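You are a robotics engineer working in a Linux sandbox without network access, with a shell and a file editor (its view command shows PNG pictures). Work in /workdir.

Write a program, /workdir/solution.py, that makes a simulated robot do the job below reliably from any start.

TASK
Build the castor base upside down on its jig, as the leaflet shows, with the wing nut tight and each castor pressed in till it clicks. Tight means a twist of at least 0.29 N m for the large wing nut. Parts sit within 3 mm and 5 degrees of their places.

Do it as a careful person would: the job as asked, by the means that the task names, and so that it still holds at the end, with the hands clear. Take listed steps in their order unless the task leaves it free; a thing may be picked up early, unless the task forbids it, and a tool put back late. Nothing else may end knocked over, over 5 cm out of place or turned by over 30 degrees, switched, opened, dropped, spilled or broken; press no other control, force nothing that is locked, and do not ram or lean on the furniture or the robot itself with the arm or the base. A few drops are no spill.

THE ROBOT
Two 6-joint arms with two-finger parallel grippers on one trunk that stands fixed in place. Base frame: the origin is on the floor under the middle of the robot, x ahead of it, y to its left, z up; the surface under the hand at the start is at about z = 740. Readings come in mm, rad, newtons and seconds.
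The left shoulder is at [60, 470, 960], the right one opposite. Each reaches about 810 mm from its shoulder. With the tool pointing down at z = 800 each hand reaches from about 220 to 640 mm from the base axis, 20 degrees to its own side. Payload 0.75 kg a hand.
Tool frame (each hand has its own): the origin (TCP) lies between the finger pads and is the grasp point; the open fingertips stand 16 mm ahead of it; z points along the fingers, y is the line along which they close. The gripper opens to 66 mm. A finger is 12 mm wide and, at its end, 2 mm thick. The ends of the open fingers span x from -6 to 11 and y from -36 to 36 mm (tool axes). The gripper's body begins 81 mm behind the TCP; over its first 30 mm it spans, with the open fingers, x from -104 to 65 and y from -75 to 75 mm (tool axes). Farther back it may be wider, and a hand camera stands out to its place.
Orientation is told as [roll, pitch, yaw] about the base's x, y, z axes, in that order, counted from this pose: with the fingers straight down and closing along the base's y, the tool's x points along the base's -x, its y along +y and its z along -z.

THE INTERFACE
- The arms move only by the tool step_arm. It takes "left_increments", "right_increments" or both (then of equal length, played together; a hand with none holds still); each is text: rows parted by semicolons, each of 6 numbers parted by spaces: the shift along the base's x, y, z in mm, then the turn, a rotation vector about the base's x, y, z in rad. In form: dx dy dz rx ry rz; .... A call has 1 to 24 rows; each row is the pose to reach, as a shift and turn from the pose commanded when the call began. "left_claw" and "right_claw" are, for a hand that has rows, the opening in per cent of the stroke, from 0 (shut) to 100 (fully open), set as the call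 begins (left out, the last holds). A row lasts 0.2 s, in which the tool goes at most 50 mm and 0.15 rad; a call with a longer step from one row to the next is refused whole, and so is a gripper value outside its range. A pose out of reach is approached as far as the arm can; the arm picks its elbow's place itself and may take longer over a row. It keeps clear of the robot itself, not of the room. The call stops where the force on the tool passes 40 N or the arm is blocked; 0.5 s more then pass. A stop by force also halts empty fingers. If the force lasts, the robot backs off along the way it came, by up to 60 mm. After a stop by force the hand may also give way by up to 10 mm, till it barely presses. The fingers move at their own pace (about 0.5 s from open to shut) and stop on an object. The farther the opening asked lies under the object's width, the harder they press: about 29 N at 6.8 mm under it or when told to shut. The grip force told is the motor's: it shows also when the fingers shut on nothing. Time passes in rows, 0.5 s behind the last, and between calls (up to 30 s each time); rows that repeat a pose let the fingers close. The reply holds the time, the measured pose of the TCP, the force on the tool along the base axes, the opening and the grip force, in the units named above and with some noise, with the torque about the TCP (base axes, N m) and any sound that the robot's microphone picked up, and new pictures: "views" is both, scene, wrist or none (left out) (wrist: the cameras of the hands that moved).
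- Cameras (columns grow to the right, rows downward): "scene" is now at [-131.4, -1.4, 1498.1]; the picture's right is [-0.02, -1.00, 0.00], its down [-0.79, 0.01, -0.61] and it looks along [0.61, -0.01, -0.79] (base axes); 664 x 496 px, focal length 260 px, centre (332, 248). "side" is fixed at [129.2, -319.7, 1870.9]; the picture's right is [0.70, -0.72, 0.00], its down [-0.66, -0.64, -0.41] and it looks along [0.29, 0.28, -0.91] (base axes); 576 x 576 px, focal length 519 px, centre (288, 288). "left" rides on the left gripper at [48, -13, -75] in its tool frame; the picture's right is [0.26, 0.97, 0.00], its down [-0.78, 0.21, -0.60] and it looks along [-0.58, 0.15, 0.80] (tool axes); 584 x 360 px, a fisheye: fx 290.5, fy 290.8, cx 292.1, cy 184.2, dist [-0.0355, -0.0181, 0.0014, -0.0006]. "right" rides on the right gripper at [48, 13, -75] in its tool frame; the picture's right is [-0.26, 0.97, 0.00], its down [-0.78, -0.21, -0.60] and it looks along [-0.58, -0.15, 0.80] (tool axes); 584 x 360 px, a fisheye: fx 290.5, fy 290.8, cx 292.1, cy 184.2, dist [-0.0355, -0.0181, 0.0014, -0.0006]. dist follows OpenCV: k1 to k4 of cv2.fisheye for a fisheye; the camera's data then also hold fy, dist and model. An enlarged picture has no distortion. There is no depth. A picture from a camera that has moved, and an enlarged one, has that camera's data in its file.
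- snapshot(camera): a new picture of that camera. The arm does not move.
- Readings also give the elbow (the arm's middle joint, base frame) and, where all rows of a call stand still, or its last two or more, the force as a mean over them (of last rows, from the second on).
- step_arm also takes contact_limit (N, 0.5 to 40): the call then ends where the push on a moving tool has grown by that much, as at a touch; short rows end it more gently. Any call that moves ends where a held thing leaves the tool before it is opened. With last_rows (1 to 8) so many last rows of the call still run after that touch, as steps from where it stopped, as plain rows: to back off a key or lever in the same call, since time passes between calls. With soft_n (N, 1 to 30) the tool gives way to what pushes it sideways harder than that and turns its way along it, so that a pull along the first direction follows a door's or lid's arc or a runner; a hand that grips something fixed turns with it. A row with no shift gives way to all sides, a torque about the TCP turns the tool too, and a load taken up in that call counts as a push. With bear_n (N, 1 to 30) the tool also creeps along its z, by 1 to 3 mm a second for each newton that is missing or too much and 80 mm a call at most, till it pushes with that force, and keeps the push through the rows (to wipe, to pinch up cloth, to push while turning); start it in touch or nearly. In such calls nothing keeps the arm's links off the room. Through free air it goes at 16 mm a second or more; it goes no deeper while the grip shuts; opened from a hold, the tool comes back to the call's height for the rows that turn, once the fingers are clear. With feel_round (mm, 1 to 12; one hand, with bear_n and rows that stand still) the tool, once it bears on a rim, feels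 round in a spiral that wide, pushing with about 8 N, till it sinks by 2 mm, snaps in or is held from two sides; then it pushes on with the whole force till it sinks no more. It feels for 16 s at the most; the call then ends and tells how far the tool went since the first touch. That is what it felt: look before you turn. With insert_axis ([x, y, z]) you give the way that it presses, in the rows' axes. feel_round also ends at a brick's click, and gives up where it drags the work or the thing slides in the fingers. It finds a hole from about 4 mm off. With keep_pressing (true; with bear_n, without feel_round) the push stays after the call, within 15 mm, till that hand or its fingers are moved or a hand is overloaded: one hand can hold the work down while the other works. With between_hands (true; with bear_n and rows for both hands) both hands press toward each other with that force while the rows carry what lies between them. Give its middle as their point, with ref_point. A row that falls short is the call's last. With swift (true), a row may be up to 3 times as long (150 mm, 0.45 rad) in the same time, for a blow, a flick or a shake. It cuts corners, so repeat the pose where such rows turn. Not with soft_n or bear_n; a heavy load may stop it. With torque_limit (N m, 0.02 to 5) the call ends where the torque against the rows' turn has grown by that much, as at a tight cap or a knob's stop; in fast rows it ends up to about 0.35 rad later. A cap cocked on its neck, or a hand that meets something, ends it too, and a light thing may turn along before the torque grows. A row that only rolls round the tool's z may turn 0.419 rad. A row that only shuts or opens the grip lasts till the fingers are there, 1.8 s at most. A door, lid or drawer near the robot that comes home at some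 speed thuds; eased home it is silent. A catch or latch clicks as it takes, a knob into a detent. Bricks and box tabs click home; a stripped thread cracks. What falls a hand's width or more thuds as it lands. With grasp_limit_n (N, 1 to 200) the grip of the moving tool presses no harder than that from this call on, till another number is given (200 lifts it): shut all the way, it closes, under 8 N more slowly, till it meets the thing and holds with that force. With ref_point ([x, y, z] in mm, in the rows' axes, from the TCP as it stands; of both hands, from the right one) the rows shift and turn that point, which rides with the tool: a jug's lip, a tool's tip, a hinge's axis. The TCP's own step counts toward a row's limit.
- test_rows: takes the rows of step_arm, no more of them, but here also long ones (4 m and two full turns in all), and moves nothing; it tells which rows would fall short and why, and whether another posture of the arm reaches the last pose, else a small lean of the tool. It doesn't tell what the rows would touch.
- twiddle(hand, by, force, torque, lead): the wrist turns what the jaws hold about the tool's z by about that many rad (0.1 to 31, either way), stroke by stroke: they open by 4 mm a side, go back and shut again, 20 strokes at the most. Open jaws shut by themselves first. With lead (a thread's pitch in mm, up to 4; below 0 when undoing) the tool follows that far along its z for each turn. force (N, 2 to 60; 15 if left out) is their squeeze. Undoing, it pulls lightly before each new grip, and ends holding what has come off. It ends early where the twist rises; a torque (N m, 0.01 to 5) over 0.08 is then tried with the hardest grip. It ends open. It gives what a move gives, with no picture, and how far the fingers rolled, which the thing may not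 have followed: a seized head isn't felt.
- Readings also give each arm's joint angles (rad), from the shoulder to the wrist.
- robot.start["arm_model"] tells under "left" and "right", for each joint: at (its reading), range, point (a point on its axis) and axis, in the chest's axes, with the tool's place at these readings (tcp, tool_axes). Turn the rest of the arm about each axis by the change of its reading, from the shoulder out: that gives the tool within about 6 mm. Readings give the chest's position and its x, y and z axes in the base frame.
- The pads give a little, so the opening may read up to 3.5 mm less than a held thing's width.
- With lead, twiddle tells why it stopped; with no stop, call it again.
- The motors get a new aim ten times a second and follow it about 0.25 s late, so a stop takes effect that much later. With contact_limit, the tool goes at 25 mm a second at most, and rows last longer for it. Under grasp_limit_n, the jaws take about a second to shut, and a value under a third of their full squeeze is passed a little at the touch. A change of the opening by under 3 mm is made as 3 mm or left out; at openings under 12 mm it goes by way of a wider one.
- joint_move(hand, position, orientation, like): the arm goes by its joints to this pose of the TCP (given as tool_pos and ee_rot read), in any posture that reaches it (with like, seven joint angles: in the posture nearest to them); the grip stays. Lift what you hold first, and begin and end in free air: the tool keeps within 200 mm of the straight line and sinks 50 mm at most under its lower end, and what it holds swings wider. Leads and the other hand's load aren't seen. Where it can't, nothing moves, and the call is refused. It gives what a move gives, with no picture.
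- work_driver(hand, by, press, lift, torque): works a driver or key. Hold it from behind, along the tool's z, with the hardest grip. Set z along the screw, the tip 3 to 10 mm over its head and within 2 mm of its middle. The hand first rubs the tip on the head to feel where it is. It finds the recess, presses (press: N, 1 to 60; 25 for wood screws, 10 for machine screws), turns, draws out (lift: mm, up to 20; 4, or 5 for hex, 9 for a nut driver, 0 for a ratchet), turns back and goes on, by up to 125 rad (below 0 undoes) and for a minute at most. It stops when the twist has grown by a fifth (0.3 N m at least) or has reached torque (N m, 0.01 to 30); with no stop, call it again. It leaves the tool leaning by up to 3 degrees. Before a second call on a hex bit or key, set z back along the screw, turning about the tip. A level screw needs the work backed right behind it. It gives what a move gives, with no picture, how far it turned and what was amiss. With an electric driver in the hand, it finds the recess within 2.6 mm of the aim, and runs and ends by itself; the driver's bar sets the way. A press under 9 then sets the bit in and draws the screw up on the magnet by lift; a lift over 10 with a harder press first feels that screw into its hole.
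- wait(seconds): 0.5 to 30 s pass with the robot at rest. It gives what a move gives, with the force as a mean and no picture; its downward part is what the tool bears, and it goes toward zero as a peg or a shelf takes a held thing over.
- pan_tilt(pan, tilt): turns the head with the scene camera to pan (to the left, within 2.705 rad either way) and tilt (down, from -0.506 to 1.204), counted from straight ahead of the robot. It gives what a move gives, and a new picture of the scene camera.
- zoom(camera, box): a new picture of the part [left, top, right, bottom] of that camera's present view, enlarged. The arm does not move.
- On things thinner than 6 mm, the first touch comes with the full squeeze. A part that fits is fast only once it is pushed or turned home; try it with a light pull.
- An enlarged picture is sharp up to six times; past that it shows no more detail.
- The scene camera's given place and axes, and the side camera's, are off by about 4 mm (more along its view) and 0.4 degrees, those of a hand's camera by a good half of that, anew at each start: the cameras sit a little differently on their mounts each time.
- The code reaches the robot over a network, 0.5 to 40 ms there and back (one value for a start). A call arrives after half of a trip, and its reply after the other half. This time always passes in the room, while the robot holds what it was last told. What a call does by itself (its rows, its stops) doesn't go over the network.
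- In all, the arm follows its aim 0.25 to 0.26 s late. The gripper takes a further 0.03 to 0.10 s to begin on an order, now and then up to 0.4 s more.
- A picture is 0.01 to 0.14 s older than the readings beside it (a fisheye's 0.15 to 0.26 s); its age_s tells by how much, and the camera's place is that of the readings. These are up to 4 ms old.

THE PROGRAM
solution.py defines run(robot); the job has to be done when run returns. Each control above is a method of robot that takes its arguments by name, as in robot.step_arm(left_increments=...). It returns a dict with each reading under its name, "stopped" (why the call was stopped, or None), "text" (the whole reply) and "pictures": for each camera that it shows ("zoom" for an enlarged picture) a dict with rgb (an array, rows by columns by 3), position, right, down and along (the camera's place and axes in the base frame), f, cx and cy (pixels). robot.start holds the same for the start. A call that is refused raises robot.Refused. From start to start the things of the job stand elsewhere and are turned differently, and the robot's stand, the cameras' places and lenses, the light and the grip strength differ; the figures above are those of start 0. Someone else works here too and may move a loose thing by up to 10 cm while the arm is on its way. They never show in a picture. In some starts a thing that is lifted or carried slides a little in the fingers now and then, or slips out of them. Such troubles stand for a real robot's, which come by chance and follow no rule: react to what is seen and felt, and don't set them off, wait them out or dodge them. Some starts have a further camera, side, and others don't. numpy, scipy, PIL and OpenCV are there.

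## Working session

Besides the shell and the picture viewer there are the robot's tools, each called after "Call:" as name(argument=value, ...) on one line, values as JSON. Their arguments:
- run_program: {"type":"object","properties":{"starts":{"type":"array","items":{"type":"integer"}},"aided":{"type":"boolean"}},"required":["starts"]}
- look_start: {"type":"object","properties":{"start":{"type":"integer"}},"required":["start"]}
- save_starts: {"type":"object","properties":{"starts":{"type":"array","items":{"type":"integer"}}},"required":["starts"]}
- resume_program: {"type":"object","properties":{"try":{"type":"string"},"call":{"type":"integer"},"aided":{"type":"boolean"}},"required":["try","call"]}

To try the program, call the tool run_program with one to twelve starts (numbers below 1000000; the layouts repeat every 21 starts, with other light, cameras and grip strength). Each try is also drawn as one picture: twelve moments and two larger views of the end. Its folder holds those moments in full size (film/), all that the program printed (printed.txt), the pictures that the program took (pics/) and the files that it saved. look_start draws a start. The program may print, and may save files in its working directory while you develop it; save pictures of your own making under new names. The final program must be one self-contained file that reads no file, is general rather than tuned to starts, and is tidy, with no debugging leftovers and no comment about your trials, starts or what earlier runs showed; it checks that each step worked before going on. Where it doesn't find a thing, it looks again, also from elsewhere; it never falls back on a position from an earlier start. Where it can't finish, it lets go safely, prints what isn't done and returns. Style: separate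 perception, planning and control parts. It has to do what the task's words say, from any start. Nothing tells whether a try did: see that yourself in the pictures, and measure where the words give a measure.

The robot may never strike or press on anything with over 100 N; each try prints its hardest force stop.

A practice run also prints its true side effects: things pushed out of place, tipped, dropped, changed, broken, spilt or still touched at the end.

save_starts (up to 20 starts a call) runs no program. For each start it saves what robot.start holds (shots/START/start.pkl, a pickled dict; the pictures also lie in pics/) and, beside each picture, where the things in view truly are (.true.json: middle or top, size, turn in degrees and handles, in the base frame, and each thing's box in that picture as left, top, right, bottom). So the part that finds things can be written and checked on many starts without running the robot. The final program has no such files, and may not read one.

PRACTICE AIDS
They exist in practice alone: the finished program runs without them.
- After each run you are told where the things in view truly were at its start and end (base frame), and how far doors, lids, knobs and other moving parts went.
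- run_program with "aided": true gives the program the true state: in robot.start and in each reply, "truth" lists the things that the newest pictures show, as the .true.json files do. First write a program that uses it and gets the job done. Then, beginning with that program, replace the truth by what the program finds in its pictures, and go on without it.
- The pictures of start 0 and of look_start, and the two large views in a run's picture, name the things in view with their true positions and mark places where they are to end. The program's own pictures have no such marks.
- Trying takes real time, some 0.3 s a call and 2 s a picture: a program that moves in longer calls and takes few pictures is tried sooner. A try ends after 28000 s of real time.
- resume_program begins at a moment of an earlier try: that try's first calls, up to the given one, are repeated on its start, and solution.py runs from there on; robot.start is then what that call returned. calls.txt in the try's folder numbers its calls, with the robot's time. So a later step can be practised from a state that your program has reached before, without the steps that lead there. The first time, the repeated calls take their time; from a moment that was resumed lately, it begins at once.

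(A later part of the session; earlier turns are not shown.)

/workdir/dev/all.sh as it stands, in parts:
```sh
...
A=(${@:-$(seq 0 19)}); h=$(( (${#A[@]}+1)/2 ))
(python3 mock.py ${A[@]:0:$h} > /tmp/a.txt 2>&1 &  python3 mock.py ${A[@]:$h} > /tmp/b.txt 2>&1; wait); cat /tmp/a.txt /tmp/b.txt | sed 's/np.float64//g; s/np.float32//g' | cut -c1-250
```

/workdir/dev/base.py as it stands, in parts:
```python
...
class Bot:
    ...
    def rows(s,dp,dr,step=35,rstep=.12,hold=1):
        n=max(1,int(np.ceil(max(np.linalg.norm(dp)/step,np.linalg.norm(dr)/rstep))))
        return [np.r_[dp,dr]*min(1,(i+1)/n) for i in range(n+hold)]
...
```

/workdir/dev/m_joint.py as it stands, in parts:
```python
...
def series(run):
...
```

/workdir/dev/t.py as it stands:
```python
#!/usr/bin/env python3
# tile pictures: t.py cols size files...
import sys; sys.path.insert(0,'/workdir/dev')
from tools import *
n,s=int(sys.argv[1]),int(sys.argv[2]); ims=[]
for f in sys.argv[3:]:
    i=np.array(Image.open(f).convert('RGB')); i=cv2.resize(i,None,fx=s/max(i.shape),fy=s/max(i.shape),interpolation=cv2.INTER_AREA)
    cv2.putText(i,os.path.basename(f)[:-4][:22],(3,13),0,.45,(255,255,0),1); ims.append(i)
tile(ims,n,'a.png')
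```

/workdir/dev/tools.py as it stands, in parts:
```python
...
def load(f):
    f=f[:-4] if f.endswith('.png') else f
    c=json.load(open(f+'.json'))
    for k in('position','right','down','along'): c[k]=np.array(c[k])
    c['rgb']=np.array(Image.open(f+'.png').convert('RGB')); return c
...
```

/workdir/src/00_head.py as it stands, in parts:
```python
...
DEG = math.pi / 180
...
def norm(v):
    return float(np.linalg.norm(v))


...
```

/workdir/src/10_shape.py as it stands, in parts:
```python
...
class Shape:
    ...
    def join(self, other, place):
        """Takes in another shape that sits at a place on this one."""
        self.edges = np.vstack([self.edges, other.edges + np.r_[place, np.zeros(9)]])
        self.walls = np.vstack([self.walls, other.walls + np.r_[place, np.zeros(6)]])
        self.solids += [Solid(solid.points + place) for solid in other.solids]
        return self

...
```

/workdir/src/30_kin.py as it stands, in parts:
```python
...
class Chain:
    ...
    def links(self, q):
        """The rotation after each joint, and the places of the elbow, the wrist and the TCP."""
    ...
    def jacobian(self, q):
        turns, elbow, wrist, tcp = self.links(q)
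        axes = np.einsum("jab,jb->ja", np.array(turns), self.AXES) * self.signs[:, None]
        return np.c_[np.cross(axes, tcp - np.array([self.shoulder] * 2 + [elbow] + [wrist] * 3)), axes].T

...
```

View /workdir/runs/029_start26/film.png

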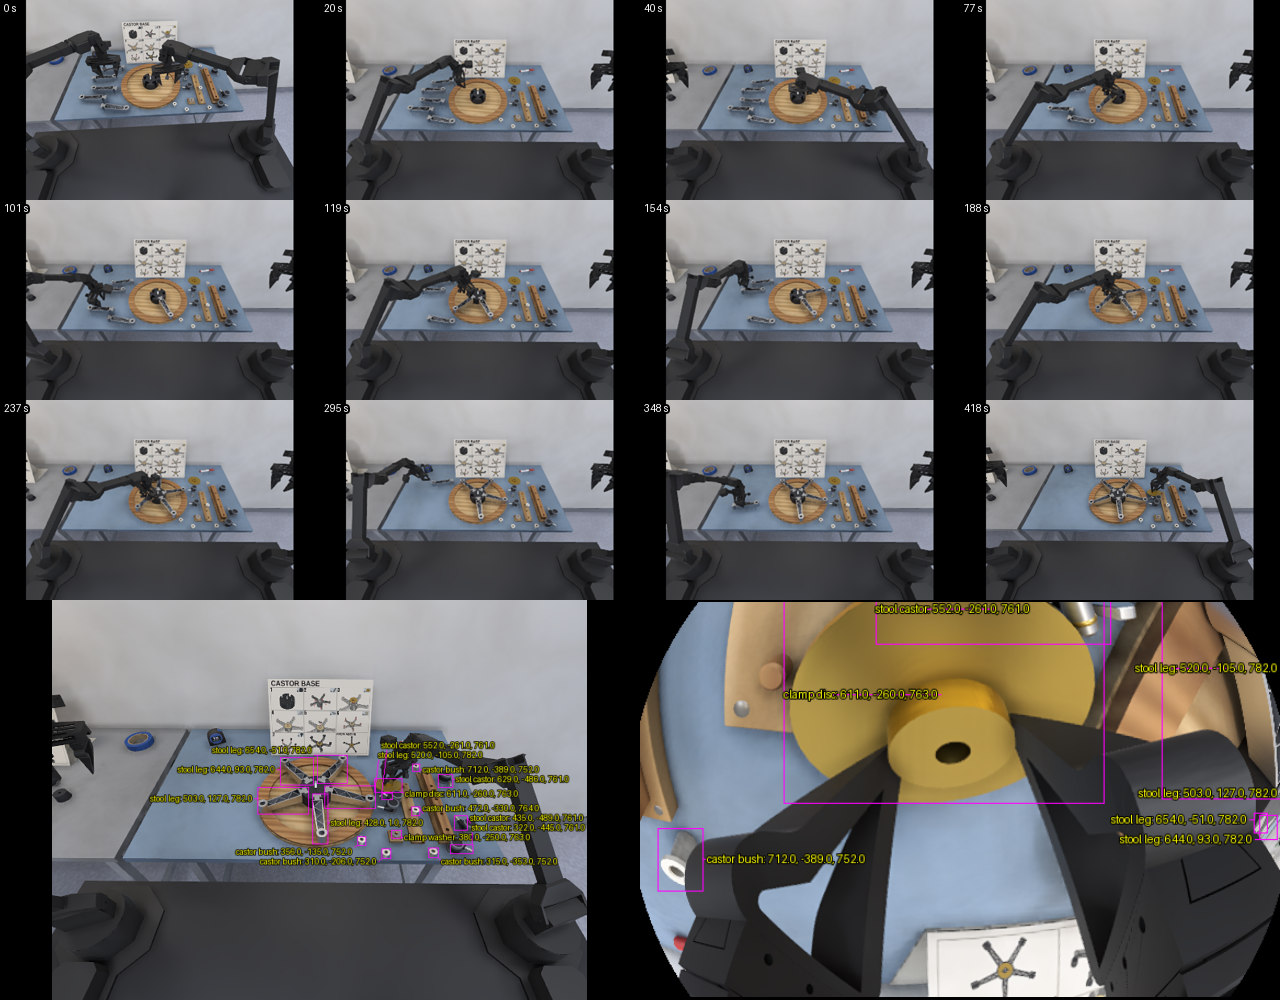

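```bash
cd /workdir; cat dev/m_joint.py; cat > dev/l1.py <<'E'
# l1.py run lo hi side : calls with commanded last row and readings
import pickle,sys,numpy as np
np.set_printoptions(precision=2,suppress=True,linewidth=220)
L=pickle.load(open('/workdir/runs/%s/log.pkl'%sys.argv[1],'rb')); lo,hi=int(sys.argv[2]),int(sys.argv[3]); s=sys.argv[4]
for e in L:
    if lo<=e.get('n',-1)<=hi and e['name']!='zoom':
        r=e['reply']; a=e['args']; rows=a.get(s+'_increments','').split(';')
        print(e['n'],e['name'][:5],'/'.join(e['where'][-4:-1]),len(rows),'claw',a.get(s+'_claw') and round(a.get(s+'_claw')),'pos',np.round(r[s+'_tool_pos']),'q',np.array(r[s+'_joint angles'])[[0,1,3,4,5,6]],'F',np.round(r[s+'_ft_force']),'w',r[s+'_grip_width'],(r['stopped'] or '')[:50])
        if '-r' in sys.argv:
            for x in rows: print('      ',np.array(x.split(),float))
E
python3 dev/l1.py 029_start26 355 373 right; python3 dev/l1.py 029_start26 361 361 right -r
```

```text
from lib import *
def series(run):
    L=pickle.load(open(f'/workdir/runs/{run}/log.pkl','rb')); st=pickle.load(open('/workdir/shots/0/start.pkl','rb'))
    ch={a:Chain(st['arm_model'][a],st['chest position']) for a in('left','right')}; cmd={a:None for a in ch}; out=[]; prev={}
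    for e in L:
        if 'reply' not in e or 'left_tool_pos' not in e['reply']: continue
        r,k=e['reply'],e['args']
        for a in ch:
            q=ch[a].angles(frame(Rotation.from_euler('xyz',r[a+'_ee_rot']).as_matrix()@DOWN,r[a+'_tool_pos']))
            old=cmd[a]; rows=None
            if e['name']=='joint_move' and k['hand']==a: cmd[a]=frame(Rotation.from_euler('xyz',k['orientation']).as_matrix()@DOWN,k['position'])
            elif a+'_increments' in k and cmd[a] is not None:
                R=np.array([x.split() for x in k[a+'_increments'].split(';')],float); rows=ch[a].angles(np.array([stepped(old,x) for x in R])); cmd[a]=stepped(old,R[-1])
                if r['stopped']: cmd[a]=None
            if cmd[a] is not None and old is not None and a in prev:
                out.append(dict(n=e['n'],t=r['t'],a=a,a0=ch[a].angles(old),a1=ch[a].angles(cmd[a]),rows=rows,q0=prev[a],q1=q,where=e['where'],F=np.array(r[a+'_ft_force']),T=np.array(r[a+'_torque']),raw=np.array(r[a+'_joint angles'])[Chain.JOINTS],ch=ch[a],w=r[a+'_grip_width']))
            prev[a]=q
    return out
if __name__=='__main__':
    np.set_printoptions(precision=2,suppress=True,linewidth=220,formatter={'float':lambda x:'%5.2f'%x})
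    lo,hi=int(sys.argv[2]),int(sys.argv[3])
    for s in series(sys.argv[1]):
        if lo<=s['n']<=hi and s['rows'] is not None: print(s['n'],s['where'][-3][:5],'da',(s['a1']-s['a0'])/DEG,'dq',(s['q1']-s['q0'])/DEG,'e',(s['a1']-s['q1'])/DEG)
355 step_ line/trace/follow 3 claw None pos [ 761. -305.  771.] q [ 0.16  1.17  0.82  0.71  0.4  -0.79] F [-8. -0.  3.] w 57.0 
356 step_ reach/settle/follow 1 claw None pos [ 761. -307.  769.] q [ 0.16  1.18  0.81  0.67  0.4  -0.74] F [-1.  1. -0.] w 57.0 
357 step_ reach/settle/follow 1 claw None pos [ 760. -307.  768.] q [ 0.16  1.17  0.81  0.65  0.4  -0.73] F [-5. -0.  1.] w 57.0 
358 step_ reach/settle/follow 1 claw None pos [ 760. -305.  771.] q [ 0.16  1.17  0.81  0.66  0.41 -0.74] F [-1. -0.  1.] w 57.0 
359 step_ _/grasp/grip 2 claw 0.0 pos [ 760. -304.  771.] q [ 0.17  1.17  0.81  0.66  0.41 -0.73] F [-6. -1.  1.] w 38.3 
360 step_ lift/trace/follow 4 claw None pos [ 754. -304.  772.] q [ 0.17  1.15  0.83  0.61  0.44 -0.69] F [ 19.   2. -11.] w 38.6 
361 step_ sight/travel/follow 16 claw None pos [ 720. -242.  772.] q [ 0.28  1.11  0.85  0.35  0.52 -0.34] F [-9. -3.  0.] w 38.6 stopped in row 6 (right hand): the force on the to
362 step_ step/recover/follow 2 claw None pos [ 712. -249.  772.] q [ 0.28  1.1   0.85  0.31  0.6  -0.31] F [ 21.   6. -13.] w 38.6 
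363 joint _/step/recover 1 claw None pos [ 709. -249.  771.] q [ 0.28  1.09  0.88  0.34  0.58 -0.34] F [11.  2. -3.] w 38.6 
364 step_ recover/relax/follow 1 claw None pos [ 709. -249.  772.] q [ 0.28  1.09  0.88  0.34  0.57 -0.34] F [ 6.  2. -3.] w 38.6 
365 step_ step/recover/grip 1 claw None pos [ 709. -249.  772.] q [ 0.28  1.09  0.88  0.34  0.57 -0.34] F [ 6.  1. -3.] w 38.6 
366 step_ step/recover/follow 2 claw None pos [ 697. -250.  773.] q [ 0.28  1.06  0.91  0.32  0.63 -0.31] F [ 28.   8. -14.] w 38.6 
367 step_ step/recover/follow 2 claw None pos [ 686. -251.  772.] q [ 0.28  1.04  0.93  0.31  0.68 -0.31] F [-2. -2. -0.] w 38.6 stopped in row 2 (right hand): the force on the to
368 step_ stand_down/recover/follow 2 claw None pos [ 674. -254.  773.] q [ 0.28  1.03  0.94  0.28  0.75 -0.29] F [ 19.   6. -13.] w 38.6 
369 joint run/stand_down/recover 1 claw None pos [ 672. -254.  773.] q [ 0.28  1.01  0.97  0.3   0.73 -0.3 ] F [ 8.  1. -1.] w 38.6 
370 step_ stand_down/recover/follow 2 claw None pos [ 657. -255.  773.] q [ 0.28  1.    0.98  0.3   0.81 -0.3 ] F [-1. -0. -2.] w 38.6 stopped in row 2 (right hand): the arm was blocked
371 step_ stand_down/recover/follow 3 claw None pos [ 641. -254.  782.] q [ 0.29  0.98  0.97  0.27  0.92 -0.26] F [ 16.   4. -15.] w 38.6 
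372 joint run/stand_down/recover 1 claw None pos [ 639. -254.  780.] q [ 0.28  0.97  0.99  0.29  0.9  -0.27] F [11.  3. -2.] w 38.6 
373 step_ put_down/travel/follow 18 claw None pos [ 616. -262.  783.] q [ 0.28  0.96  0.99  0.29  1.04 -0.3 ] F [ 0. -1. -1.] w 38.6 stopped in row 5 (right hand): the arm was blocked
361 step_ sight/travel/follow 16 claw None pos [ 720. -242.  772.] q [ 0.28  1.11  0.85  0.35  0.52 -0.34] F [-9. -3.  0.] w 38.6 stopped in row 6 (right hand): the force on the to
       [-5.49 -0.24 -6.48 -0.01  0.03  0.01]
       [-16.74  35.65  10.95   0.     0.06   0.01]
       [-29.27  68.2   28.66   0.01   0.07   0.02]
       [-43.21  98.86  46.8    0.01   0.09   0.01]
       [-59.53 127.12  52.34   0.01   0.12  -0.  ]
       [-76.79 153.41  54.35   0.01   0.14  -0.02]
       [-94.37 178.07  57.36   0.     0.16  -0.04]
       [-112.16  201.28   61.51   -0.      0.17   -0.07]
       [-130.12  223.26   66.91   -0.      0.17   -0.1 ]
       [-148.25  244.22   73.64    0.      0.16   -0.13]
       [-166.82  264.13   77.52    0.01    0.14   -0.16]
       [-187.55  281.38   51.18   -0.01    0.15   -0.19]
       [-207.31  299.27   45.64   -0.01    0.13   -0.23]
       [-227.43  316.91   41.74    0.01    0.1    -0.25]
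       [-227.43  316.91   41.74    0.01    0.1    -0.25]
       [-227.43  316.91   41.74    0.01    0.1    -0.25]
```

```bash
cd /workdir/dev; export OMP_NUM_THREADS=1; python3 m_joint.py 029_start26 352 362; python3 - <<'E'
import pickle
L=pickle.load(open('/workdir/runs/029_start26/log.pkl','rb'))
for e in L:
    if e.get('n') in(360,362,366,368,371): print(e['args']); print(e['reply']['text'][:900]); print()
E
```

```text
352 trave da [24.28 68.04 -32.47 58.27 -73.22 -72.59] dq [24.57 67.92 -32.81 55.14 -72.49 -69.46] e [ 0.00 -1.18  0.39  2.78 -0.83 -2.59]
354 trave da [ 1.90 11.63 -23.08 -22.00  7.33 25.17] dq [ 1.85 12.33 -24.03 -20.81  7.55 24.01] e [ 0.06 -1.88  1.34  1.59 -1.05 -1.42]
355 trace da [-0.24  3.57 -1.14  3.77 -2.75 -4.18] dq [-0.21  3.45 -1.20  4.10 -2.00 -4.70] e [ 0.02 -1.77  1.39  1.26 -1.79 -0.90]
356 settl da [ 0.28 -0.38  0.08 -2.78  1.03  2.94] dq [ 0.00  0.02 -0.02 -2.07  0.06  2.25] e [ 0.30 -2.16  1.49  0.55 -0.82 -0.22]
357 settl da [ 0.12 -0.18  0.03  0.17  0.13 -0.59] dq [ 0.11  0.05 -0.20 -1.45  0.42  1.17] e [ 0.31 -2.39  1.73  2.17 -1.11 -1.97]
358 settl da [ 0.08 -0.07 -0.09  0.23 -0.10  0.08] dq [ 0.07 -0.08 -0.27  0.42  0.27 -0.66] e [ 0.32 -2.38  1.91  1.97 -1.48 -1.23]
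359 grasp da [ 0.00  0.00  0.00  0.00  0.00  0.00] dq [ 0.04 -0.03  0.04  0.05 -0.03  0.20] e [ 0.28 -2.35  1.87  1.92 -1.45 -1.43]
360 trace da [-0.09 -4.87  1.60 -3.36  2.43  3.82] dq [ 0.01 -1.11  1.06 -2.64  2.01  2.49] e [ 0.17 -6.11  2.41  1.20 -1.03 -0.09]
{'right_increments': '0.99467 -0.08618 14.09880 0.00304 -0.00562 -0.00001; 0.82112 -0.30004 19.12840 0.00350 -0.00583 0.00009; 0.41434 -0.26119 28.18306 0.00435 -0.00621 0.00092; -0.24938 -0.00432 42.27014 0.00572 -0.00680 0.00258'}
t: 395.0
left_tool_pos: [323.8, 554.9, 1083.8]
left_ee_rot: [0.014, 0.005, 0.342]
left_ft_force: [1.7, 0.9, 0.1]
left_torque: [0.04, -0.02, -0.02]
left_grip_width: 54.8
left_finger_force: 0.0
left_joint angles: [-0.3, -0.264, 0.0, 1.775, -0.014, 1.639, 0.04]
left_elbow: [40.0, 463.9, 1265.1]
right_tool_pos: [753.5, -304.4, 771.7]
right_ee_rot: [0.12, -0.815, 0.344]
right_ft_force: [18.9, 1.8, -10.6]
right_torque: [-0.04, -0.26, -0.08]
right_grip_width: 38.6
right_finger_force: 32.0
right_joint angles: [0.166, 1.154, 0.0, 0.827, 0.614, 0.442, -0.693]
right_elbow: [353.9, -421.0, 1027.0]
right joints allow a turn about the tool's z of: [3.665, -2.269]
chest position: [0.0, -0.0, 960.0]
chest axes: [[1.0, 0.0, 0.0], [0.0, 1.0, 0.0], [0.0, 0.0, 1.0]]
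head pan, tilt: [0.0, 0.85]

{'right_increments': '-2.01559 0.14212 31.27649 0.00220 -0.00038 0.00273; -0.00171 1.50768 63.34135 0.00841 -0.01547 0.00605'}
t: 397.6
left_tool_pos: [323.8, 554.9, 1083.7]
left_ee_rot: [0.014, 0.005, 0.342]
left_ft_force: [1.2, 0.5, 1.2]
left_torque: [0.0, 0.11, 0.04]
left_grip_width: 54.8
left_finger_force: 0.0
left_joint angles: [-0.3, -0.265, 0.0, 1.775, -0.014, 1.637, 0.04]
left_elbow: [40.0, 463.9, 1265.1]
right_tool_pos: [711.9, -249.0, 771.8]
right_ee_rot: [0.14, -0.625, 0.337]
right_ft_force: [21.3, 5.6, -12.6]
right_torque: [-0.04, -0.33, 0.01]
right_grip_width: 38.6
right_finger_force: 31.8
right_joint angles: [0.278, 1.101, 0.0, 0.846, 0.312, 0.6, -0.311]
right_elbow: [343.0, -390.0, 1042.0]
right joints allow a turn about the tool's z of: [3.316, -2.793]
chest position: [0.0, -0.0, 960.0]
chest axes: [[1.0, 0.0, 0.0], [0.0, 1.0, 0.0], [0.0, 0.0, 1.0]]
head pan, tilt: [0.0, 0.85]
stops so far: 1, the hardest at 40 N

{'right_increments': '-4.75117 0.03273 30.00243 0.00806 -0.00746 0.00224; -2.56259 1.47872 61.16663 0.01412 -0.02253 0.00559'}
t: 403.6
left_tool_pos: [324.1, 555.1, 1083.8]
left_ee_rot: [0.012, 0.003, 0.342]
left_ft_force: [-1.6, -0.6, -0.1]
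left_torque: [0.02, 0.06, 0.03]
left_grip_width: 64.8
left_finger_force: 0.0
left_joint angles: [-0.304, -0.264, 0.0, 1.775, -0.01, 1.637, 0.038]
left_elbow: [40.0, 463.9, 1265.1]
right_tool_pos: [697.2, -250.0, 772.6]
right_ee_rot: [0.15, -0.578, 0.338]
right_ft_force: [27.8, 7.9, -13.6]
right_torque: [-0.16, -0.22, 0.06]
right_grip_width: 38.6
right_finger_force: 32.1
right_joint angles: [0.278, 1.061, 0.0, 0.906, 0.316, 0.63, -0.311]
right_elbow: [340.0, -390.0, 1053.9]
right joints allow a turn about the tool's z of: [3.316, -2.618]
chest position: [0.0, -0.0, 960.0]
chest axes: [[1.0, 0.0, 0.0], [0.0, 1.0, 0.0], [0.0, 0.0, 1.0]]
head pan, tilt: [0.0, 0.85]
stops so far: 1, the hardest at 40 N

{'right_increments': '-2.13555 -0.07595 30.96354 0.00156 -0.00027 0.00221; 0.27087 1.33109 62.45831 0.00766 -0.01528 0.00552'}
t: 408.3
left_tool_pos: [324.3, 555.2, 1083.9]
left_ee_rot: [0.01, 0.003, 0.342]
left_ft_force: [0.7, 0.7, 0.5]
left_torque: [0.01, 0.03, 0.03]
left_grip_width: 64.8
left_finger_force: 0.1
left_joint angles: [-0.304, -0.264, 0.0, 1.775, -0.01, 1.635, 0.038]
left_elbow: [40.0, 463.9, 1265.1]
right_tool_pos: [673.6, -254.4, 773.1]
right_ee_rot: [0.157, -0.459, 0.361]
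right_ft_force: [19.2, 5.8, -12.6]
right_torque: [0.07, -0.22, 0.0]
right_grip_width: 38.6
right_finger_force: 31.7
right_joint angles: [0.279, 1.026, 0.0, 0.937, 0.284, 0.754, -0.286]
right_elbow: [336.0, -391.1, 1064.9]
right joints allow a turn about the tool's z of: [3.316, -2.793]
chest position: [0.0, -0.0, 960.0]
chest axes: [[1.0, 0.0, 0.0], [0.0, 1.0, 0.0], [0.0, 0.0, 1.0]]
head pan, tilt: [0.0, 0.85]
stops so far: 2, the hardest at 40 N

{'right_increments': '2.19384 0.90203 31.70683 0.00505 -0.01537 0.00135; 1.00115 1.08363 52.18989 0.00649 -0.01526 0.00395; -0.18169 1.28082 72.67747 0.00789 -0.01515 0.00678'}
t: 413.7
left_tool_pos: [324.3, 555.1, 1083.8]
left_ee_rot: [0.01, 0.003, 0.344]
left_ft_force: [0.6, -0.5, -0.3]
left_torque: [0.02, 0.05, 0.0]
left_grip_width: 64.8
left_finger_force: 0.0
left_joint angles: [-0.304, -0.264, 0.0, 1.775, -0.01, 1.635, 0.038]
left_elbow: [40.0, 463.9, 1265.1]
right_tool_pos: [640.8, -254.3, 782.0]
right_ee_rot: [0.192, -0.312, 0.373]
right_ft_force: [15.9, 4.3, -15.3]
right_torque: [0.06, -0.11, -0.05]
right_grip_width: 38.6
right_finger_force: 31.9
right_joint angles: [0.286, 0.977, 0.0, 0.967, 0.274, 0.92, -0.255]
right_elbow: [331.1, -390.0, 1078.1]
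right joints allow a turn about the tool's z of: [3.316, -2.793]
chest position: [0.1, -0.0, 960.0]
chest axes: [[1.0, 0.0, -0.0001], [0.0, 1.0, 0.0], [0.0001, 0.0, 1.0]]
head pan, tilt: [0.0, 0.85]
stops so far: 3, the hardest at 40 N
```

```bash
cd /workdir/dev; export OMP_NUM_THREADS=1; cat > m_sat.py <<'E'
from m_joint import *
np.set_printoptions(precision=2,suppress=True,linewidth=220,formatter={'float':lambda x:'%5.2f'%x})
for run in sys.argv[1:]:
    S=series(run); rows=[]
    for s in S:
        if s['rows'] is None: continue
        J=s['ch'].jacobian(s['q1']); tau=J[:3].T@s['F']/1000+J[3:].T@s['T']
        _,el,wr,tcp=s['ch'].links(s['q1']); r=[norm((p-s['ch'].shoulder)[:2]) for p in(el,wr,tcp)]
        rows.append((s['n'],s['a'][0],tau[1],(s['a1']-s['q1'])[1]/DEG,(s['q1']-s['q0'])[1]/DEG,r,s['w'],s['where'][-4:-2],tau[2],(s['a1']-s['q1'])[2]/DEG))
    print(run)
    for side in 'lr':
        R=[r for r in rows if r[1]==side]
        for r in sorted(R,key=lambda r:r[3])[:7]: print('  %4d %s tau1 %.1f e1 %.2f dq %.2f'%r[:5],np.round(r[5]).astype(int),r[6],r[7],'tau2 %.1f e2 %.2f'%r[8:])
        print('   max tau',[(round(r[2],1),round(r[3],1),int(r[5][2])) for r in sorted(R,key=lambda r:-r[2])[:5]])
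E
python3 m_sat.py 029_start26 029_start28 029_start21 029_start37 | sed 's/np.float64//g'
```

```text
029_start26
   192 l tau1 2.2 e1 -2.95 dq -1.95 [284 573 559] 32.1 ['lift', 'trace'] tau2 0.9 e2 -0.38
    78 l tau1 -0.4 e1 -2.75 dq -8.76 [262 556 577] 57.0 ['look_from', 'travel'] tau2 -2.4 e2 0.64
   210 l tau1 1.7 e1 -2.74 dq -0.03 [263 550 568] 32.1 ['line', 'trace'] tau2 0.7 e2 -0.47
   238 l tau1 2.2 e1 -2.64 dq -0.16 [279 574 568] 32.1 ['line', 'trace'] tau2 0.9 e2 -0.84
   263 l tau1 -0.1 e1 -2.51 dq -1.48 [271 550 542] 0.0 ['line', 'trace'] tau2 -2.1 e2 0.54
    85 l tau1 -0.2 e1 -2.44 dq -4.86 [278 575 575] 50.2 ['look_from', 'travel'] tau2 -1.5 e2 0.07
   104 l tau1 -0.7 e1 -2.34 dq -9.39 [261 555 576] 57.0 ['look_from', 'travel'] tau2 -2.5 e2 0.12
   max tau [((2.6), (-0.4), 576), ((2.6), (-2.2), 477), ((2.3), (-1.2), 575), ((2.2), (-3.0), 559), ((2.2), (-1.5), 568)]
   366 r tau1 3.6 e1 -7.23 dq -1.52 [291 567 674] 38.6 ['step', 'recover'] tau2 -3.1 e2 -0.22
   360 r tau1 3.7 e1 -6.11 dq -1.11 [298 574 713] 38.6 ['lift', 'trace'] tau2 -0.7 e2 2.41
   183 r tau1 -1.0 e1 -3.66 dq -5.48 [273 567 583] 50.0 ['look_from', 'travel'] tau2 -2.7 e2 2.06
   182 r tau1 -0.5 e1 -3.26 dq -2.25 [285 571 590] 0.0 ['line', 'trace'] tau2 -2.4 e2 1.58
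   112 r tau1 -0.1 e1 -2.70 dq -5.48 [273 568 584] 49.7 ['look_from', 'travel'] tau2 -2.3 e2 0.37
   111 r tau1 -0.1 e1 -2.51 dq -2.76 [285 573 593] 0.0 ['line', 'trace'] tau2 -2.1 e2 0.11
   180 r tau1 -0.0 e1 -2.50 dq -1.06 [233 478 532] 0.0 ['line', 'trace'] tau2 -1.6 e2 1.23
   max tau [((3.7), (-6.1), 712), ((3.6), (-7.2), 674), ((1.6), (-0.5), 613), ((0.5), (-1.2), 538), ((0.2), (-2.3), 611)]
029_start28
   649 l tau1 2.5 e1 -3.38 dq 0.05 [283 577 642] 33.8 ['line', 'trace'] tau2 1.2 e2 0.12
   623 l tau1 1.5 e1 -3.00 dq 0.03 [283 577 645] 33.8 ['line', 'trace'] tau2 -0.7 e2 -0.02
   668 l tau1 2.4 e1 -2.92 dq -0.11 [283 577 645] 33.8 ['line', 'trace'] tau2 1.0 e2 -0.74
   650 l tau1 0.5 e1 -2.92 dq -0.70 [281 575 643] 33.8 ['line', 'trace'] tau2 -1.8 e2 0.25
   661 l tau1 1.0 e1 -2.85 dq -0.57 [281 576 646] 33.8 ['line', 'trace'] tau2 -0.7 e2 -0.33
   499 l tau1 2.0 e1 -2.84 dq -0.10 [282 576 644] 33.8 ['line', 'trace'] tau2 0.8 e2 -0.76
   182 l tau1 2.8 e1 -2.83 dq -0.22 [274 567 635] 33.8 ['line', 'trace'] tau2 1.4 e2 -0.80
   max tau [((3.3), (-2.7), 643), ((3.3), (-2.5), 644), ((2.9), (-2.7), 635), ((2.9), (-2.6), 633), ((2.8), (-2.8), 634)]
   797 r tau1 3.8 e1 -3.16 dq -2.01 [290 574 658] 39.5 ['lift', 'trace'] tau2 2.0 e2 -0.91
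   762 r tau1 0.9 e1 -2.74 dq -2.66 [292 577 714] 38.4 ['lift', 'trace'] tau2 -0.7 e2 0.07
   798 r tau1 1.6 e1 -2.62 dq -22.34 [231 504 583] 39.5 ['sight', 'travel'] tau2 -1.1 e2 -0.26
  1255 r tau1 1.4 e1 -2.61 dq -2.72 [287 573 537] 44.5 ['lift', 'trace'] tau2 0.5 e2 -0.48
   779 r tau1 2.3 e1 -2.60 dq -2.29 [280 566 644] 38.8 ['lift', 'trace'] tau2 1.0 e2 -0.79
  1247 r tau1 -0.6 e1 -2.59 dq -2.36 [286 575 538] 64.2 ['reach', 'travel'] tau2 -2.3 e2 0.60
  1107 r tau1 1.0 e1 -2.47 dq -2.37 [276 562 554] 23.9 ['lift', 'trace'] tau2 0.4 e2 -0.52
   max tau [((3.8), (-3.2), 658), ((2.3), (-2.6), 643), ((2.2), (-1.1), 582), ((2.0), (-1.4), 585), ((1.8), (-0.5), 582)]
029_start21
   313 l tau1 2.1 e1 -2.94 dq -1.93 [293 586 600] 34.0 ['lift', 'trace'] tau2 0.3 e2 -0.31
   300 l tau1 -1.0 e1 -2.78 dq -2.92 [288 579 585] 0.0 ['line', 'trace'] tau2 -2.6 e2 0.83
   301 l tau1 1.8 e1 -2.71 dq -3.90 [280 579 585] 49.6 ['look_from', 'travel'] tau2 0.9 e2 0.20
   294 l tau1 -0.2 e1 -2.70 dq -5.31 [280 577 592] 57.0 ['look_from', 'travel'] tau2 -1.8 e2 0.69
   125 l tau1 -0.6 e1 -2.68 dq -3.34 [289 581 585] 0.0 ['line', 'trace'] tau2 -2.4 e2 0.62
   235 l tau1 2.4 e1 -2.66 dq -0.39 [238 517 558] 34.0 ['line', 'trace'] tau2 1.1 e2 -0.51
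   209 l tau1 2.0 e1 -2.60 dq -0.19 [239 517 562] 34.0 ['line', 'trace'] tau2 0.7 e2 -0.87
   max tau [((2.4), (-2.7), 558), ((2.3), (-1.5), 602), ((2.3), (-1.0), 630), ((2.3), (-2.3), 559), ((2.3), (-2.3), 476)]
   844 r tau1 1.2 e1 -3.65 dq -3.19 [281 580 570] 50.0 ['look_from', 'travel'] tau2 0.3 e2 2.78
   799 r tau1 1.8 e1 -3.56 dq 0.09 [292 582 718] 23.3 ['line', 'trace'] tau2 0.8 e2 2.23
   813 r tau1 1.6 e1 -3.28 dq -0.65 [288 580 716] 23.3 ['step', 'recover'] tau2 0.7 e2 1.90
   800 r tau1 0.5 e1 -3.27 dq -0.58 [291 581 715] 23.3 ['line', 'trace'] tau2 -1.1 e2 2.25
   774 r tau1 1.6 e1 -3.23 dq -0.42 [291 581 716] 23.3 ['line', 'trace'] tau2 0.5 e2 1.77
   765 r tau1 1.1 e1 -3.22 dq -0.06 [292 582 714] 23.3 ['line', 'trace'] tau2 -0.7 e2 2.23
   723 r tau1 0.9 e1 -3.19 dq -5.64 [234 526 522] 41.8 ['look_from', 'travel'] tau2 0.3 e2 2.19
   max tau [((3.1), (-1.2), 652), ((3.0), (-1.2), 651), ((2.9), (-1.3), 652), ((2.7), (-3.0), 717), ((2.7), (-1.1), 653)]
029_start37
   438 l tau1 2.7 e1 -2.91 dq -2.03 [292 582 640] 33.2 ['lift', 'trace'] tau2 1.2 e2 -0.85
   262 l tau1 2.4 e1 -2.63 dq -0.13 [263 547 595] 32.0 ['line', 'trace'] tau2 0.7 e2 -0.99
   427 l tau1 0.2 e1 -2.51 dq -2.11 [278 559 577] 0.0 ['line', 'trace'] tau2 -1.7 e2 0.05
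   237 l tau1 1.6 e1 -2.45 dq -0.07 [256 531 596] 32.0 ['line', 'trace'] tau2 -0.1 e2 -1.05
   348 l tau1 1.8 e1 -2.42 dq -0.30 [270 561 605] 34.0 ['line', 'trace'] tau2 0.4 e2 -1.68
   152 l tau1 -1.1 e1 -2.41 dq -2.94 [288 576 587] 0.0 ['line', 'trace'] tau2 -2.6 e2 0.18
   277 l tau1 1.5 e1 -2.39 dq -0.14 [272 565 600] 32.0 ['line', 'trace'] tau2 0.3 e2 -0.95
   max tau [((2.7), (-1.2), 599), ((2.7), (-2.9), 639), ((2.5), (-1.2), 608), ((2.4), (-2.4), 603), ((2.4), (-1.0), 597)]
   565 r tau1 2.3 e1 -2.95 dq -2.24 [290 578 674] 3.8 ['lift', 'trace'] tau2 1.0 e2 0.04
   509 r tau1 3.6 e1 -2.94 dq -2.05 [283 566 620] 39.2 ['lift', 'trace'] tau2 1.6 e2 -1.05
   499 r tau1 0.5 e1 -2.71 dq -10.46 [250 508 613] 55.6 ['look_from', 'travel'] tau2 -1.3 e2 0.42
   586 r tau1 0.3 e1 -2.67 dq 0.01 [269 563 622] 21.4 ['line', 'trace'] tau2 -1.6 e2 0.46
  1186 r tau1 1.7 e1 -2.64 dq -2.74 [269 538 610] 44.6 ['lift', 'trace'] tau2 0.8 e2 -0.52
  1144 r tau1 2.0 e1 -2.62 dq -2.24 [279 563 655] 38.4 ['lift', 'trace'] tau2 0.7 e2 -0.64
   526 r tau1 -0.0 e1 -2.60 dq -10.27 [240 531 596] 58.0 ['look_from', 'travel'] tau2 -1.8 e2 0.60
   max tau [((3.6), (-2.9), 620), ((3.2), (-1.4), 620), ((2.4), (-1.0), 615), ((2.4), (-2.5), 705), ((2.3), (-3.0), 673)]
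```

```bash
cd /workdir; cat > dev/n.sh <<'E'
#!/bin/bash
# n.sh run lo hi [extra-exclude]: compact notes
awk -F'[][ ]' -v lo=$2 -v hi=$3 '$2+0>=lo && $2+0<=hi' /workdir/runs/$1/notes.txt | grep -v "${4:-zzzz}" | sed 's/ cpu [0-9.]*//; s/  */ /g; s/\[ /[/g; s/the commanded pose is now.*//; s/ loose .*//' | cut -c1-${5:-190}
E
chmod +x dev/n.sh; dev/n.sh 029_start21 560 1140 "find_\|refine\|seated_slot\|look miss\|stroke\|  press"
```

```text
[562 612s] grasp 285 tilt 0 q [0.57 0.54 1.81 0.03 0.8 0. ] miss [0.6 0.7 0.3 -0.1 0.1 -0. ] width 23.3 of 25.0 F [1.2 1.2 5.2]
[655 682s] TROUBLE Trouble the bush does not go into its seat ['fit_one', 'carry_out', '_', 'carry_out', 'seat', 'enter']
[662 695s] release [408. -240. 739.7] off [1. 1. 1.5 0.1 -0.3 0. ] tilt 1 q [0.58 0.55 1.8 0. 0.8 -1.02] F [-3.8 -1.4 8.5]
[679 702s] overview turned -162.7 fitted 8 missing {}
[679 702s] MOVE right bush [408.8 -239.2 754.1] cost 0.3 
[689 716s] grasp 105 tilt 0 q [0.56 0.55 1.79 0.03 0.82 0.52] miss [1.8 0.3 1.2 0.1 -0.4 0.2] width 23.3 of 25.0 F [0.4 1.1 0.6]
[698 726s] release [312.2 -45.9 778.1] off [1.9 0.1 8.9 0.1 -0.1 -0.3] tilt 8 q [0.97 0.72 1.29 0.13 1.24 0.64] F [-3. -3.7 3.1]
[702 729s] FITTED bush 4
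[702 729s] MOVE right bush [483.5 -224.4 752.1] cost 0.3 
[711 738s] grasp 134 tilt 0 q [0.51 0.73 1.43 0.02 1. -0.58] miss [-0.6 0.6 0.2 0.5 -0.2 0.2] width 23.7 of 25.0 F [1. -0.8 -0.3]
[720 748s] release [497.6 -177.6 778.8] off [0.6 0.2 8.9 -0.1 -0.3 -0. ] tilt 1 q [0.58 0.77 1.18 0. 1.21 -0.71] F [-4.8 -3.3 0.8]
[724 752s] FITTED bush 0
[724 752s] MOVE right bush [278.4 -310.4 752.2] cost 3.3 
[733 763s] grasp 27 tilt 47 q [0.3 0.65 1.93 0.46 1.33 -2.81] miss [0.4 -0.3 0.6 -0.2 -0. 0.6] width 23.3 of 25.0 F [1.5 0.6 0.5]
[739 777s] release [373.6 -500. 747.9] off [-0.2 0.5 1.1 0.3 0.6 -0.2] tilt 32 q [-0.09 0.73 1.64 -0.01 1.35 -0.01] F [-8.1 1.1 11.4]
[743 780s] MOVE right bush [385.8 -499.2 752.7] cost 3.0 
[750 788s] grasp 27 tilt 31 q [-0.08 0.72 1.65 -0.01 1.34 -0.02] miss [0.4 -0.3 -0.2 0.1 0.2 -0.1] width 23.3 of 25.0 F [1.4 -0.5 0.8]
[812 836s] TROUBLE Trouble the bush does not go into its seat ['fit_one', 'carry_out', '_', 'carry_out', 'seat', 'enter']
[820 853s] release [373.6 -500. 747.9] off [-0.1 -0.3 0.9 -0.1 -0.1 -0.1] tilt 32 q [-0.08 0.73 1.64 -0.02 1.35 -0.02] F [-6.3 0.6 9.8]
[837 858s] overview turned -162.7 fitted 10 missing {}
[837 858s] TURN 168
[845 876s] turned 98.8 -> -63.8
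[845 876s] MOVE right bush [356.3 -163. 752.4] cost 0.6 
[854 887s] grasp 102 tilt 9 q [0.77 0.5 1.89 0.06 0.61 -0.17] miss [-1.4 -0.6 -0.2 -0.4 0.7 -0.1] width 23.7 of 25.0 F [0.6 0.4 0.8]
[866 898s] release [351.8 -112.4 778.3] off [0.7 0.8 8.2 0.1 -0.1 0.2] tilt 15 q [0.85 0.44 1.82 0.08 0.64 -0.13] F [2.7 4.3 -2.3]
[870 902s] FITTED bush 3
[870 902s] MOVE right bush [386.2 -500.1 752.9] cost 4.1 
[876 910s] grasp 27 tilt 31 q [-0.09 0.72 1.64 -0.01 1.34 -0.01] miss [-0.3 0.6 0.2 0.2 0.1 0.2] width 23.3 of 25.0 F [0.5 0.6 4.3]
[966 977s] release [330.2 117.7 777.7] off [0.1 0.6 10.9 0.2 -0.3 -0.2] tilt 46 q [0.91 1.03 0.89 0.9 1.04 -1.51] F [-5. -5.7 1. ]
[970 981s] FITTED bush 2
[970 981s] TURN 78
[979 1000s] turned 77.7 -> 10.7
[979 1000s] MOVE right castor [295.2 -172.4 760.4] cost 4.5 staging
[989 1020s] grasp 294 tilt 15 q [0.69 0.46 1.95 0.37 0.85 1.04] miss [-0.7 -0.1 -0.4 0. -0.1 0.1] width 38.5 of 40.0 F [0. -0.8 0.1]
[997 1034s] release [693.6 -286.8 761.2] off [1.5 1.9 1.4 0.2 -0.6 0.3] tilt 16 q [0.32 1.01 0.86 -0.09 1.02 -2.72] F [-3.2 -0.8 7.2]
[1001 1037s] MOVE right bush [286.4 -132.1 751.4] cost 6.6 staging
[1009 1051s] grasp 569 tilt 14 q [0.83 0.56 1.85 0.36 0.84 -0.33] miss [0.6 0.1 -0.5 0.5 0.2 -0.6] width 23.7 of 25.0 F [2.3 0.8 -0.5]
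[1015 1059s] release [388.2 -487.8 747.9] off [1.7 -0.5 0.7 -0.2 0. -0.1] tilt 14 q [-0.13 0.51 1.96 0.01 0.94 -1.43] F [-6.6 0.9 10.6]
[1019 1062s] MOVE right bush [387.9 -500.6 752.5] cost 1.9 
[1025 1070s] grasp 20 tilt 55 q [-0.64 0.71 2.02 0.97 1.19 -2.71] miss [0.8 0.3 -0.4 0.4 -0. 0.1] width 23.3 of 25.0 F [0.2 0.2 0.2]
[1043 1089s] release [320.8 99.8 777.5] off [-0.5 -0.5 5.2 -0.1 0. -0.1] tilt 25 q [1.16 0.83 1.16 -0.12 0.75 -2.72] F [1.7 4.5 -1.4]
[1047 1092s] FITTED bush 1
[1061 1101s] overview turned 8.3 fitted 12 missing {'bush': 1}
[1073 1101s] overview turned 7.8 fitted 12 missing {}
[1073 1101s] TURN 18
[1080 1123s] turned 18.5 -> 26.3
[1080 1123s] MOVE left bush [345.4 88.1 794.4] cost 1.4 
[1083 1131s] TROUBLE Mislaid the bush is not where it was ['fit_one', 'carry_out', '_', 'carry_out', 'sight']
[1096 1136s] overview turned 24.0 fitted 12 missing {}
[1096 1136s] TROUBLE Trouble no way was found to take the bush ['fit_one', 'carry_out']
[1112 1149s] overview turned 24.0 fitted 12 missing {}
[1112 1149s] TROUBLE Trouble no way was found to take the bush ['fit_one', 'carry_out']
[1126 1157s] overview turned 24.0 fitted 12 missing {}
[1126 1157s] TROUBLE Trouble no way was found to take the bush ['fit_one', 'carry_out']
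[1138 1157s] overview turned 24.0 fitted 12 missing {}
[1138 1157s] TROUBLE Trouble no way was found to take the bush ['fit_one', 'carry_out']
[1138 1157s] END
```

```bash
cd /workdir; dev/n.sh 029_start21 562 660 "find_" | head -40;  dev/n.sh 029_start21 562 590 "look miss" | head -20
```

```text
[562 612s] grasp 285 tilt 0 q [0.57 0.54 1.81 0.03 0.8 0. ] miss [0.6 0.7 0.3 -0.1 0.1 -0. ] width 23.3 of 25.0 F [1.2 1.2 5.2]
[565 617s] look miss [-0.6 -0.9 35.1] rot [0.1 0.4 1.1] F [-0.2 0.2 1.5] w 23.3 m 109
[568 619s] look miss [-0.2 -0.6 26.3] rot [0.2 0.5 0.1] F [0.7 -0.7 1.7] w 23.3 m 116
[570 620s] look miss [2.6 2.6 11.1] rot [6.4 -6.2 0. ] F [0.3 0.7 1.8] w 23.3 m 130
[578 626s] look miss [-2. -2.9 29.1] rot [-6.6 6.3 0. ] F [-0.8 -1.6 -0.7] w 23.3 m 121
[584 631s] look miss [-0.5 -1.3 25.4] rot [0.3 -0.4 0.5] F [0.3 0.9 -0.5] w 23.3 m 118
[590 635s] look miss [-0.2 -0.8 27. ] rot [-0.3 -0. -0.3] F [-2.3 -4.6 0.4] w 23.3 m 115
[592 636s] look miss [3.2 3. 10.8] rot [7.7 -7.4 -0. ] F [0.7 0.6 2. ] w 23.3 m 130
[600 642s] look miss [-4.3 -1.4 27.7] rot [-7.4 7.3 -0.7] F [-0.5 -1. -0.9] w 23.3 m 124
[606 646s] look miss [-0.8 1.3 27. ] rot [-0.1 -0.1 -0.2] F [-0.1 -0.1 0.8] w 23.3 m 113
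[612 650s] look miss [-0.7 -0.2 25.7] rot [0. 0.2 0. ] F [2.4 2.1 0.3] w 23.3 m 115
[614 652s] look miss [1.9 2.6 10.2] rot [7.1 -5.8 -0.2] F [-0.8 1. 2.4] w 23.3 m 131
[618 656s] look miss [-3.5 -1.4 28.6] rot [-7. 5.9 -0.9] F [-1.7 -5.6 0.4] w 23.3 m 122
[624 660s] look miss [-0.9 -1.4 26.9] rot [-0.1 0.4 0.3] F [-0.9 -0.9 -0.8] w 23.3 m 117
[630 664s] look miss [-1.1 -0.3 26.8] rot [0.1 0.5 0.1] F [-0.1 -1.1 -0.5] w 23.3 m 116
[636 667s] look miss [-0.3 -2.2 26.9] rot [-0.3 -0.1 0.4] F [0. 0.5 -1.7] w 23.3 m 117
[638 669s] look miss [2.5 2.2 11.7] rot [6.8 -6. 0.1] F [0.2 -0.4 1.8] w 23.3 m 129
[646 675s] look miss [-2.1 -0.5 26.3] rot [-6.1 5.5 -0.1] F [0.8 0.8 0.6] w 23.3 m 121
[652 679s] look miss [0.3 -0.3 26.7] rot [0.3 -0.2 0.3] F [1.7 2.1 -0.6] w 23.3 m 115
[654 681s] look miss [3.2 3.7 11.2] rot [8.1 -7.1 -0.8] F [0.3 -1.9 2. ] w 23.3 m 130
[655 682s] TROUBLE Trouble the bush does not go into its seat ['fit_one', 'carry_out', '_', 'carry_out', 'seat', 'enter']
[562 612s] grasp 285 tilt 0 q [0.57 0.54 1.81 0.03 0.8 0. ] miss [0.6 0.7 0.3 -0.1 0.1 -0. ] width 23.3 of 25.0 F [1.2 1.2 5.2]
[565 617s] find_load bush s0.53 n127 d[0.1 0.2 -0.2 -0. 0.4 -0. ] 
[565 617s] find_support leg s0.81 n167 d[-0.9 -0.1 0.4 0.1 -0.1 -0.6] 
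[568 619s] find_load bush s0.55 n130 d[-0. 0. 0. 0.1 0.2 -0. ] 
[568 619s] find_support leg s0.81 n166 d[0.2 -0.1 0.2 0. -0.1 -0.1] 
[570 620s] find_load bush s0.54 n108 d[2.8 2.8 -1. 6.6 -6.2 0. ] 
[570 620s] find_support leg s0.78 n178 d[-0. 0.1 -0.4 0. -0. 0.1] 
[578 626s] find_load bush s0.53 n128 d[-2.7 -2.6 1.5 -6.6 6.2 -0. ] 
[578 626s] find_support leg s0.81 n144 d[0.3 0.8 0.6 0. 0. -0.3] 
[584 631s] find_load bush s0.55 n127 d[-0. -0. 0.1 0. -0.1 0. ] 
[584 631s] find_support leg s0.80 n165 d[-0.2 -0.3 -0.4 0. 0. -0.1] 
[590 635s] find_load bush s0.54 n128 d[0. -0. 0. 0. 0. -0.] 
[590 635s] find_support leg s0.79 n165 d[-0. 0.1 0.1 -0.1 -0. -0. ] 
```

```bash
cd /workdir; R=runs/029_start21/s; python3 dev/t.py 3 430 $R/0568.jpg $R/0570.jpg $R/0578.jpg $R/0765.jpg $R/0767.jpg $R/0774.jpg 2>&1 | tail -1; ls $R | sed -n '/076/p;/077/p' | tr '\n' ' '; dev/n.sh 029_start21 750 812 "find_" | head -30
```

```text
FileNotFoundError: [Errno 2] No such file or directory: 'runs/029_start21/s/0765.jpg'
0761.jpg 0763.jpg 0768.jpg 0771.jpg 0773.jpg [750 788s] grasp 27 tilt 31 q [-0.08 0.72 1.65 -0.01 1.34 -0.02] miss [0.4 -0.3 -0.2 0.1 0.2 -0.1] width 23.3 of 25.0 F [1.4 -0.5 0.8]
[754 795s] look miss [0.7 3.9 45. ] rot [1.3 0.1 -0.1] F [0.4 0.8 1.8] w 23.3 m 31
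[761 800s] look miss [0. -0. 27.2] rot [0.4 -0.1 0. ] F [-3.1 -3.3 0.1] w 23.3 m 73
[763 802s] look miss [3. 2.9 22.1] rot [1.2 -0.9 -0.1] F [-3.8 -6.8 5.2] w 23.3 m 78
[768 805s] look miss [1.1 1.2 28.1] rot [-0.4 0.5 0.1] F [0.1 -1.1 -2. ] w 23.3 m 69
[771 807s] look miss [-0.1 -0.5 25.1] rot [0.1 0.2 0.1] F [6. 7.6 -2.7] w 23.3 m 78
[773 809s] look miss [1.7 1.9 21.8] rot [0.8 -0.4 0.4] F [-2.1 -3.4 3. ] w 23.3 m 81
[781 814s] look miss [-0.8 0.3 27.1] rot [0.4 0.1 -0.1] F [3.8 5.7 -1.5] w 23.3 m 72
[786 818s] look miss [-0. 0.3 27.1] rot [0.4 -0.5 0.2] F [4. 5.6 -0.7] w 23.3 m 72
[788 819s] look miss [1.2 2.1 22.1] rot [0.9 -0.6 -0.1] F [-3.3 -4.4 2.4] w 23.3 m 80
[796 825s] look miss [0.3 0.1 26.9] rot [0.1 -0.4 -0.2] F [0.9 2.2 -1.3] w 23.3 m 72
[798 826s] look miss [1.4 2. 21.9] rot [1.1 -1.1 0.1] F [-4.6 -6.5 5.2] w 23.3 m 81
[806 832s] look miss [-1.5 -1.5 25.8] rot [-0.7 0.7 0.4] F [-0.6 -1.5 -2.1] w 23.3 m 80
[809 834s] look miss [0.3 -0.6 24.5] rot [-0.2 0.3 0.1] F [4.6 5.6 -1.5] w 23.3 m 80
[811 835s] look miss [1.6 1.1 20. ] rot [0.8 -0.4 -0. ] F [-0.9 -0.7 1.5] w 23.3 m 88
[812 836s] TROUBLE Trouble the bush does not go into its seat ['fit_one', 'carry_out', '_', 'carry_out', 'seat', 'enter']
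```

```bash
cd /workdir; R=runs/029_start21/s; python3 dev/t.py 3 430 $R/0568.jpg $R/0570.jpg $R/0578.jpg $R/0761.jpg $R/0763.jpg $R/0773.jpg
```

```text
(no output)
```

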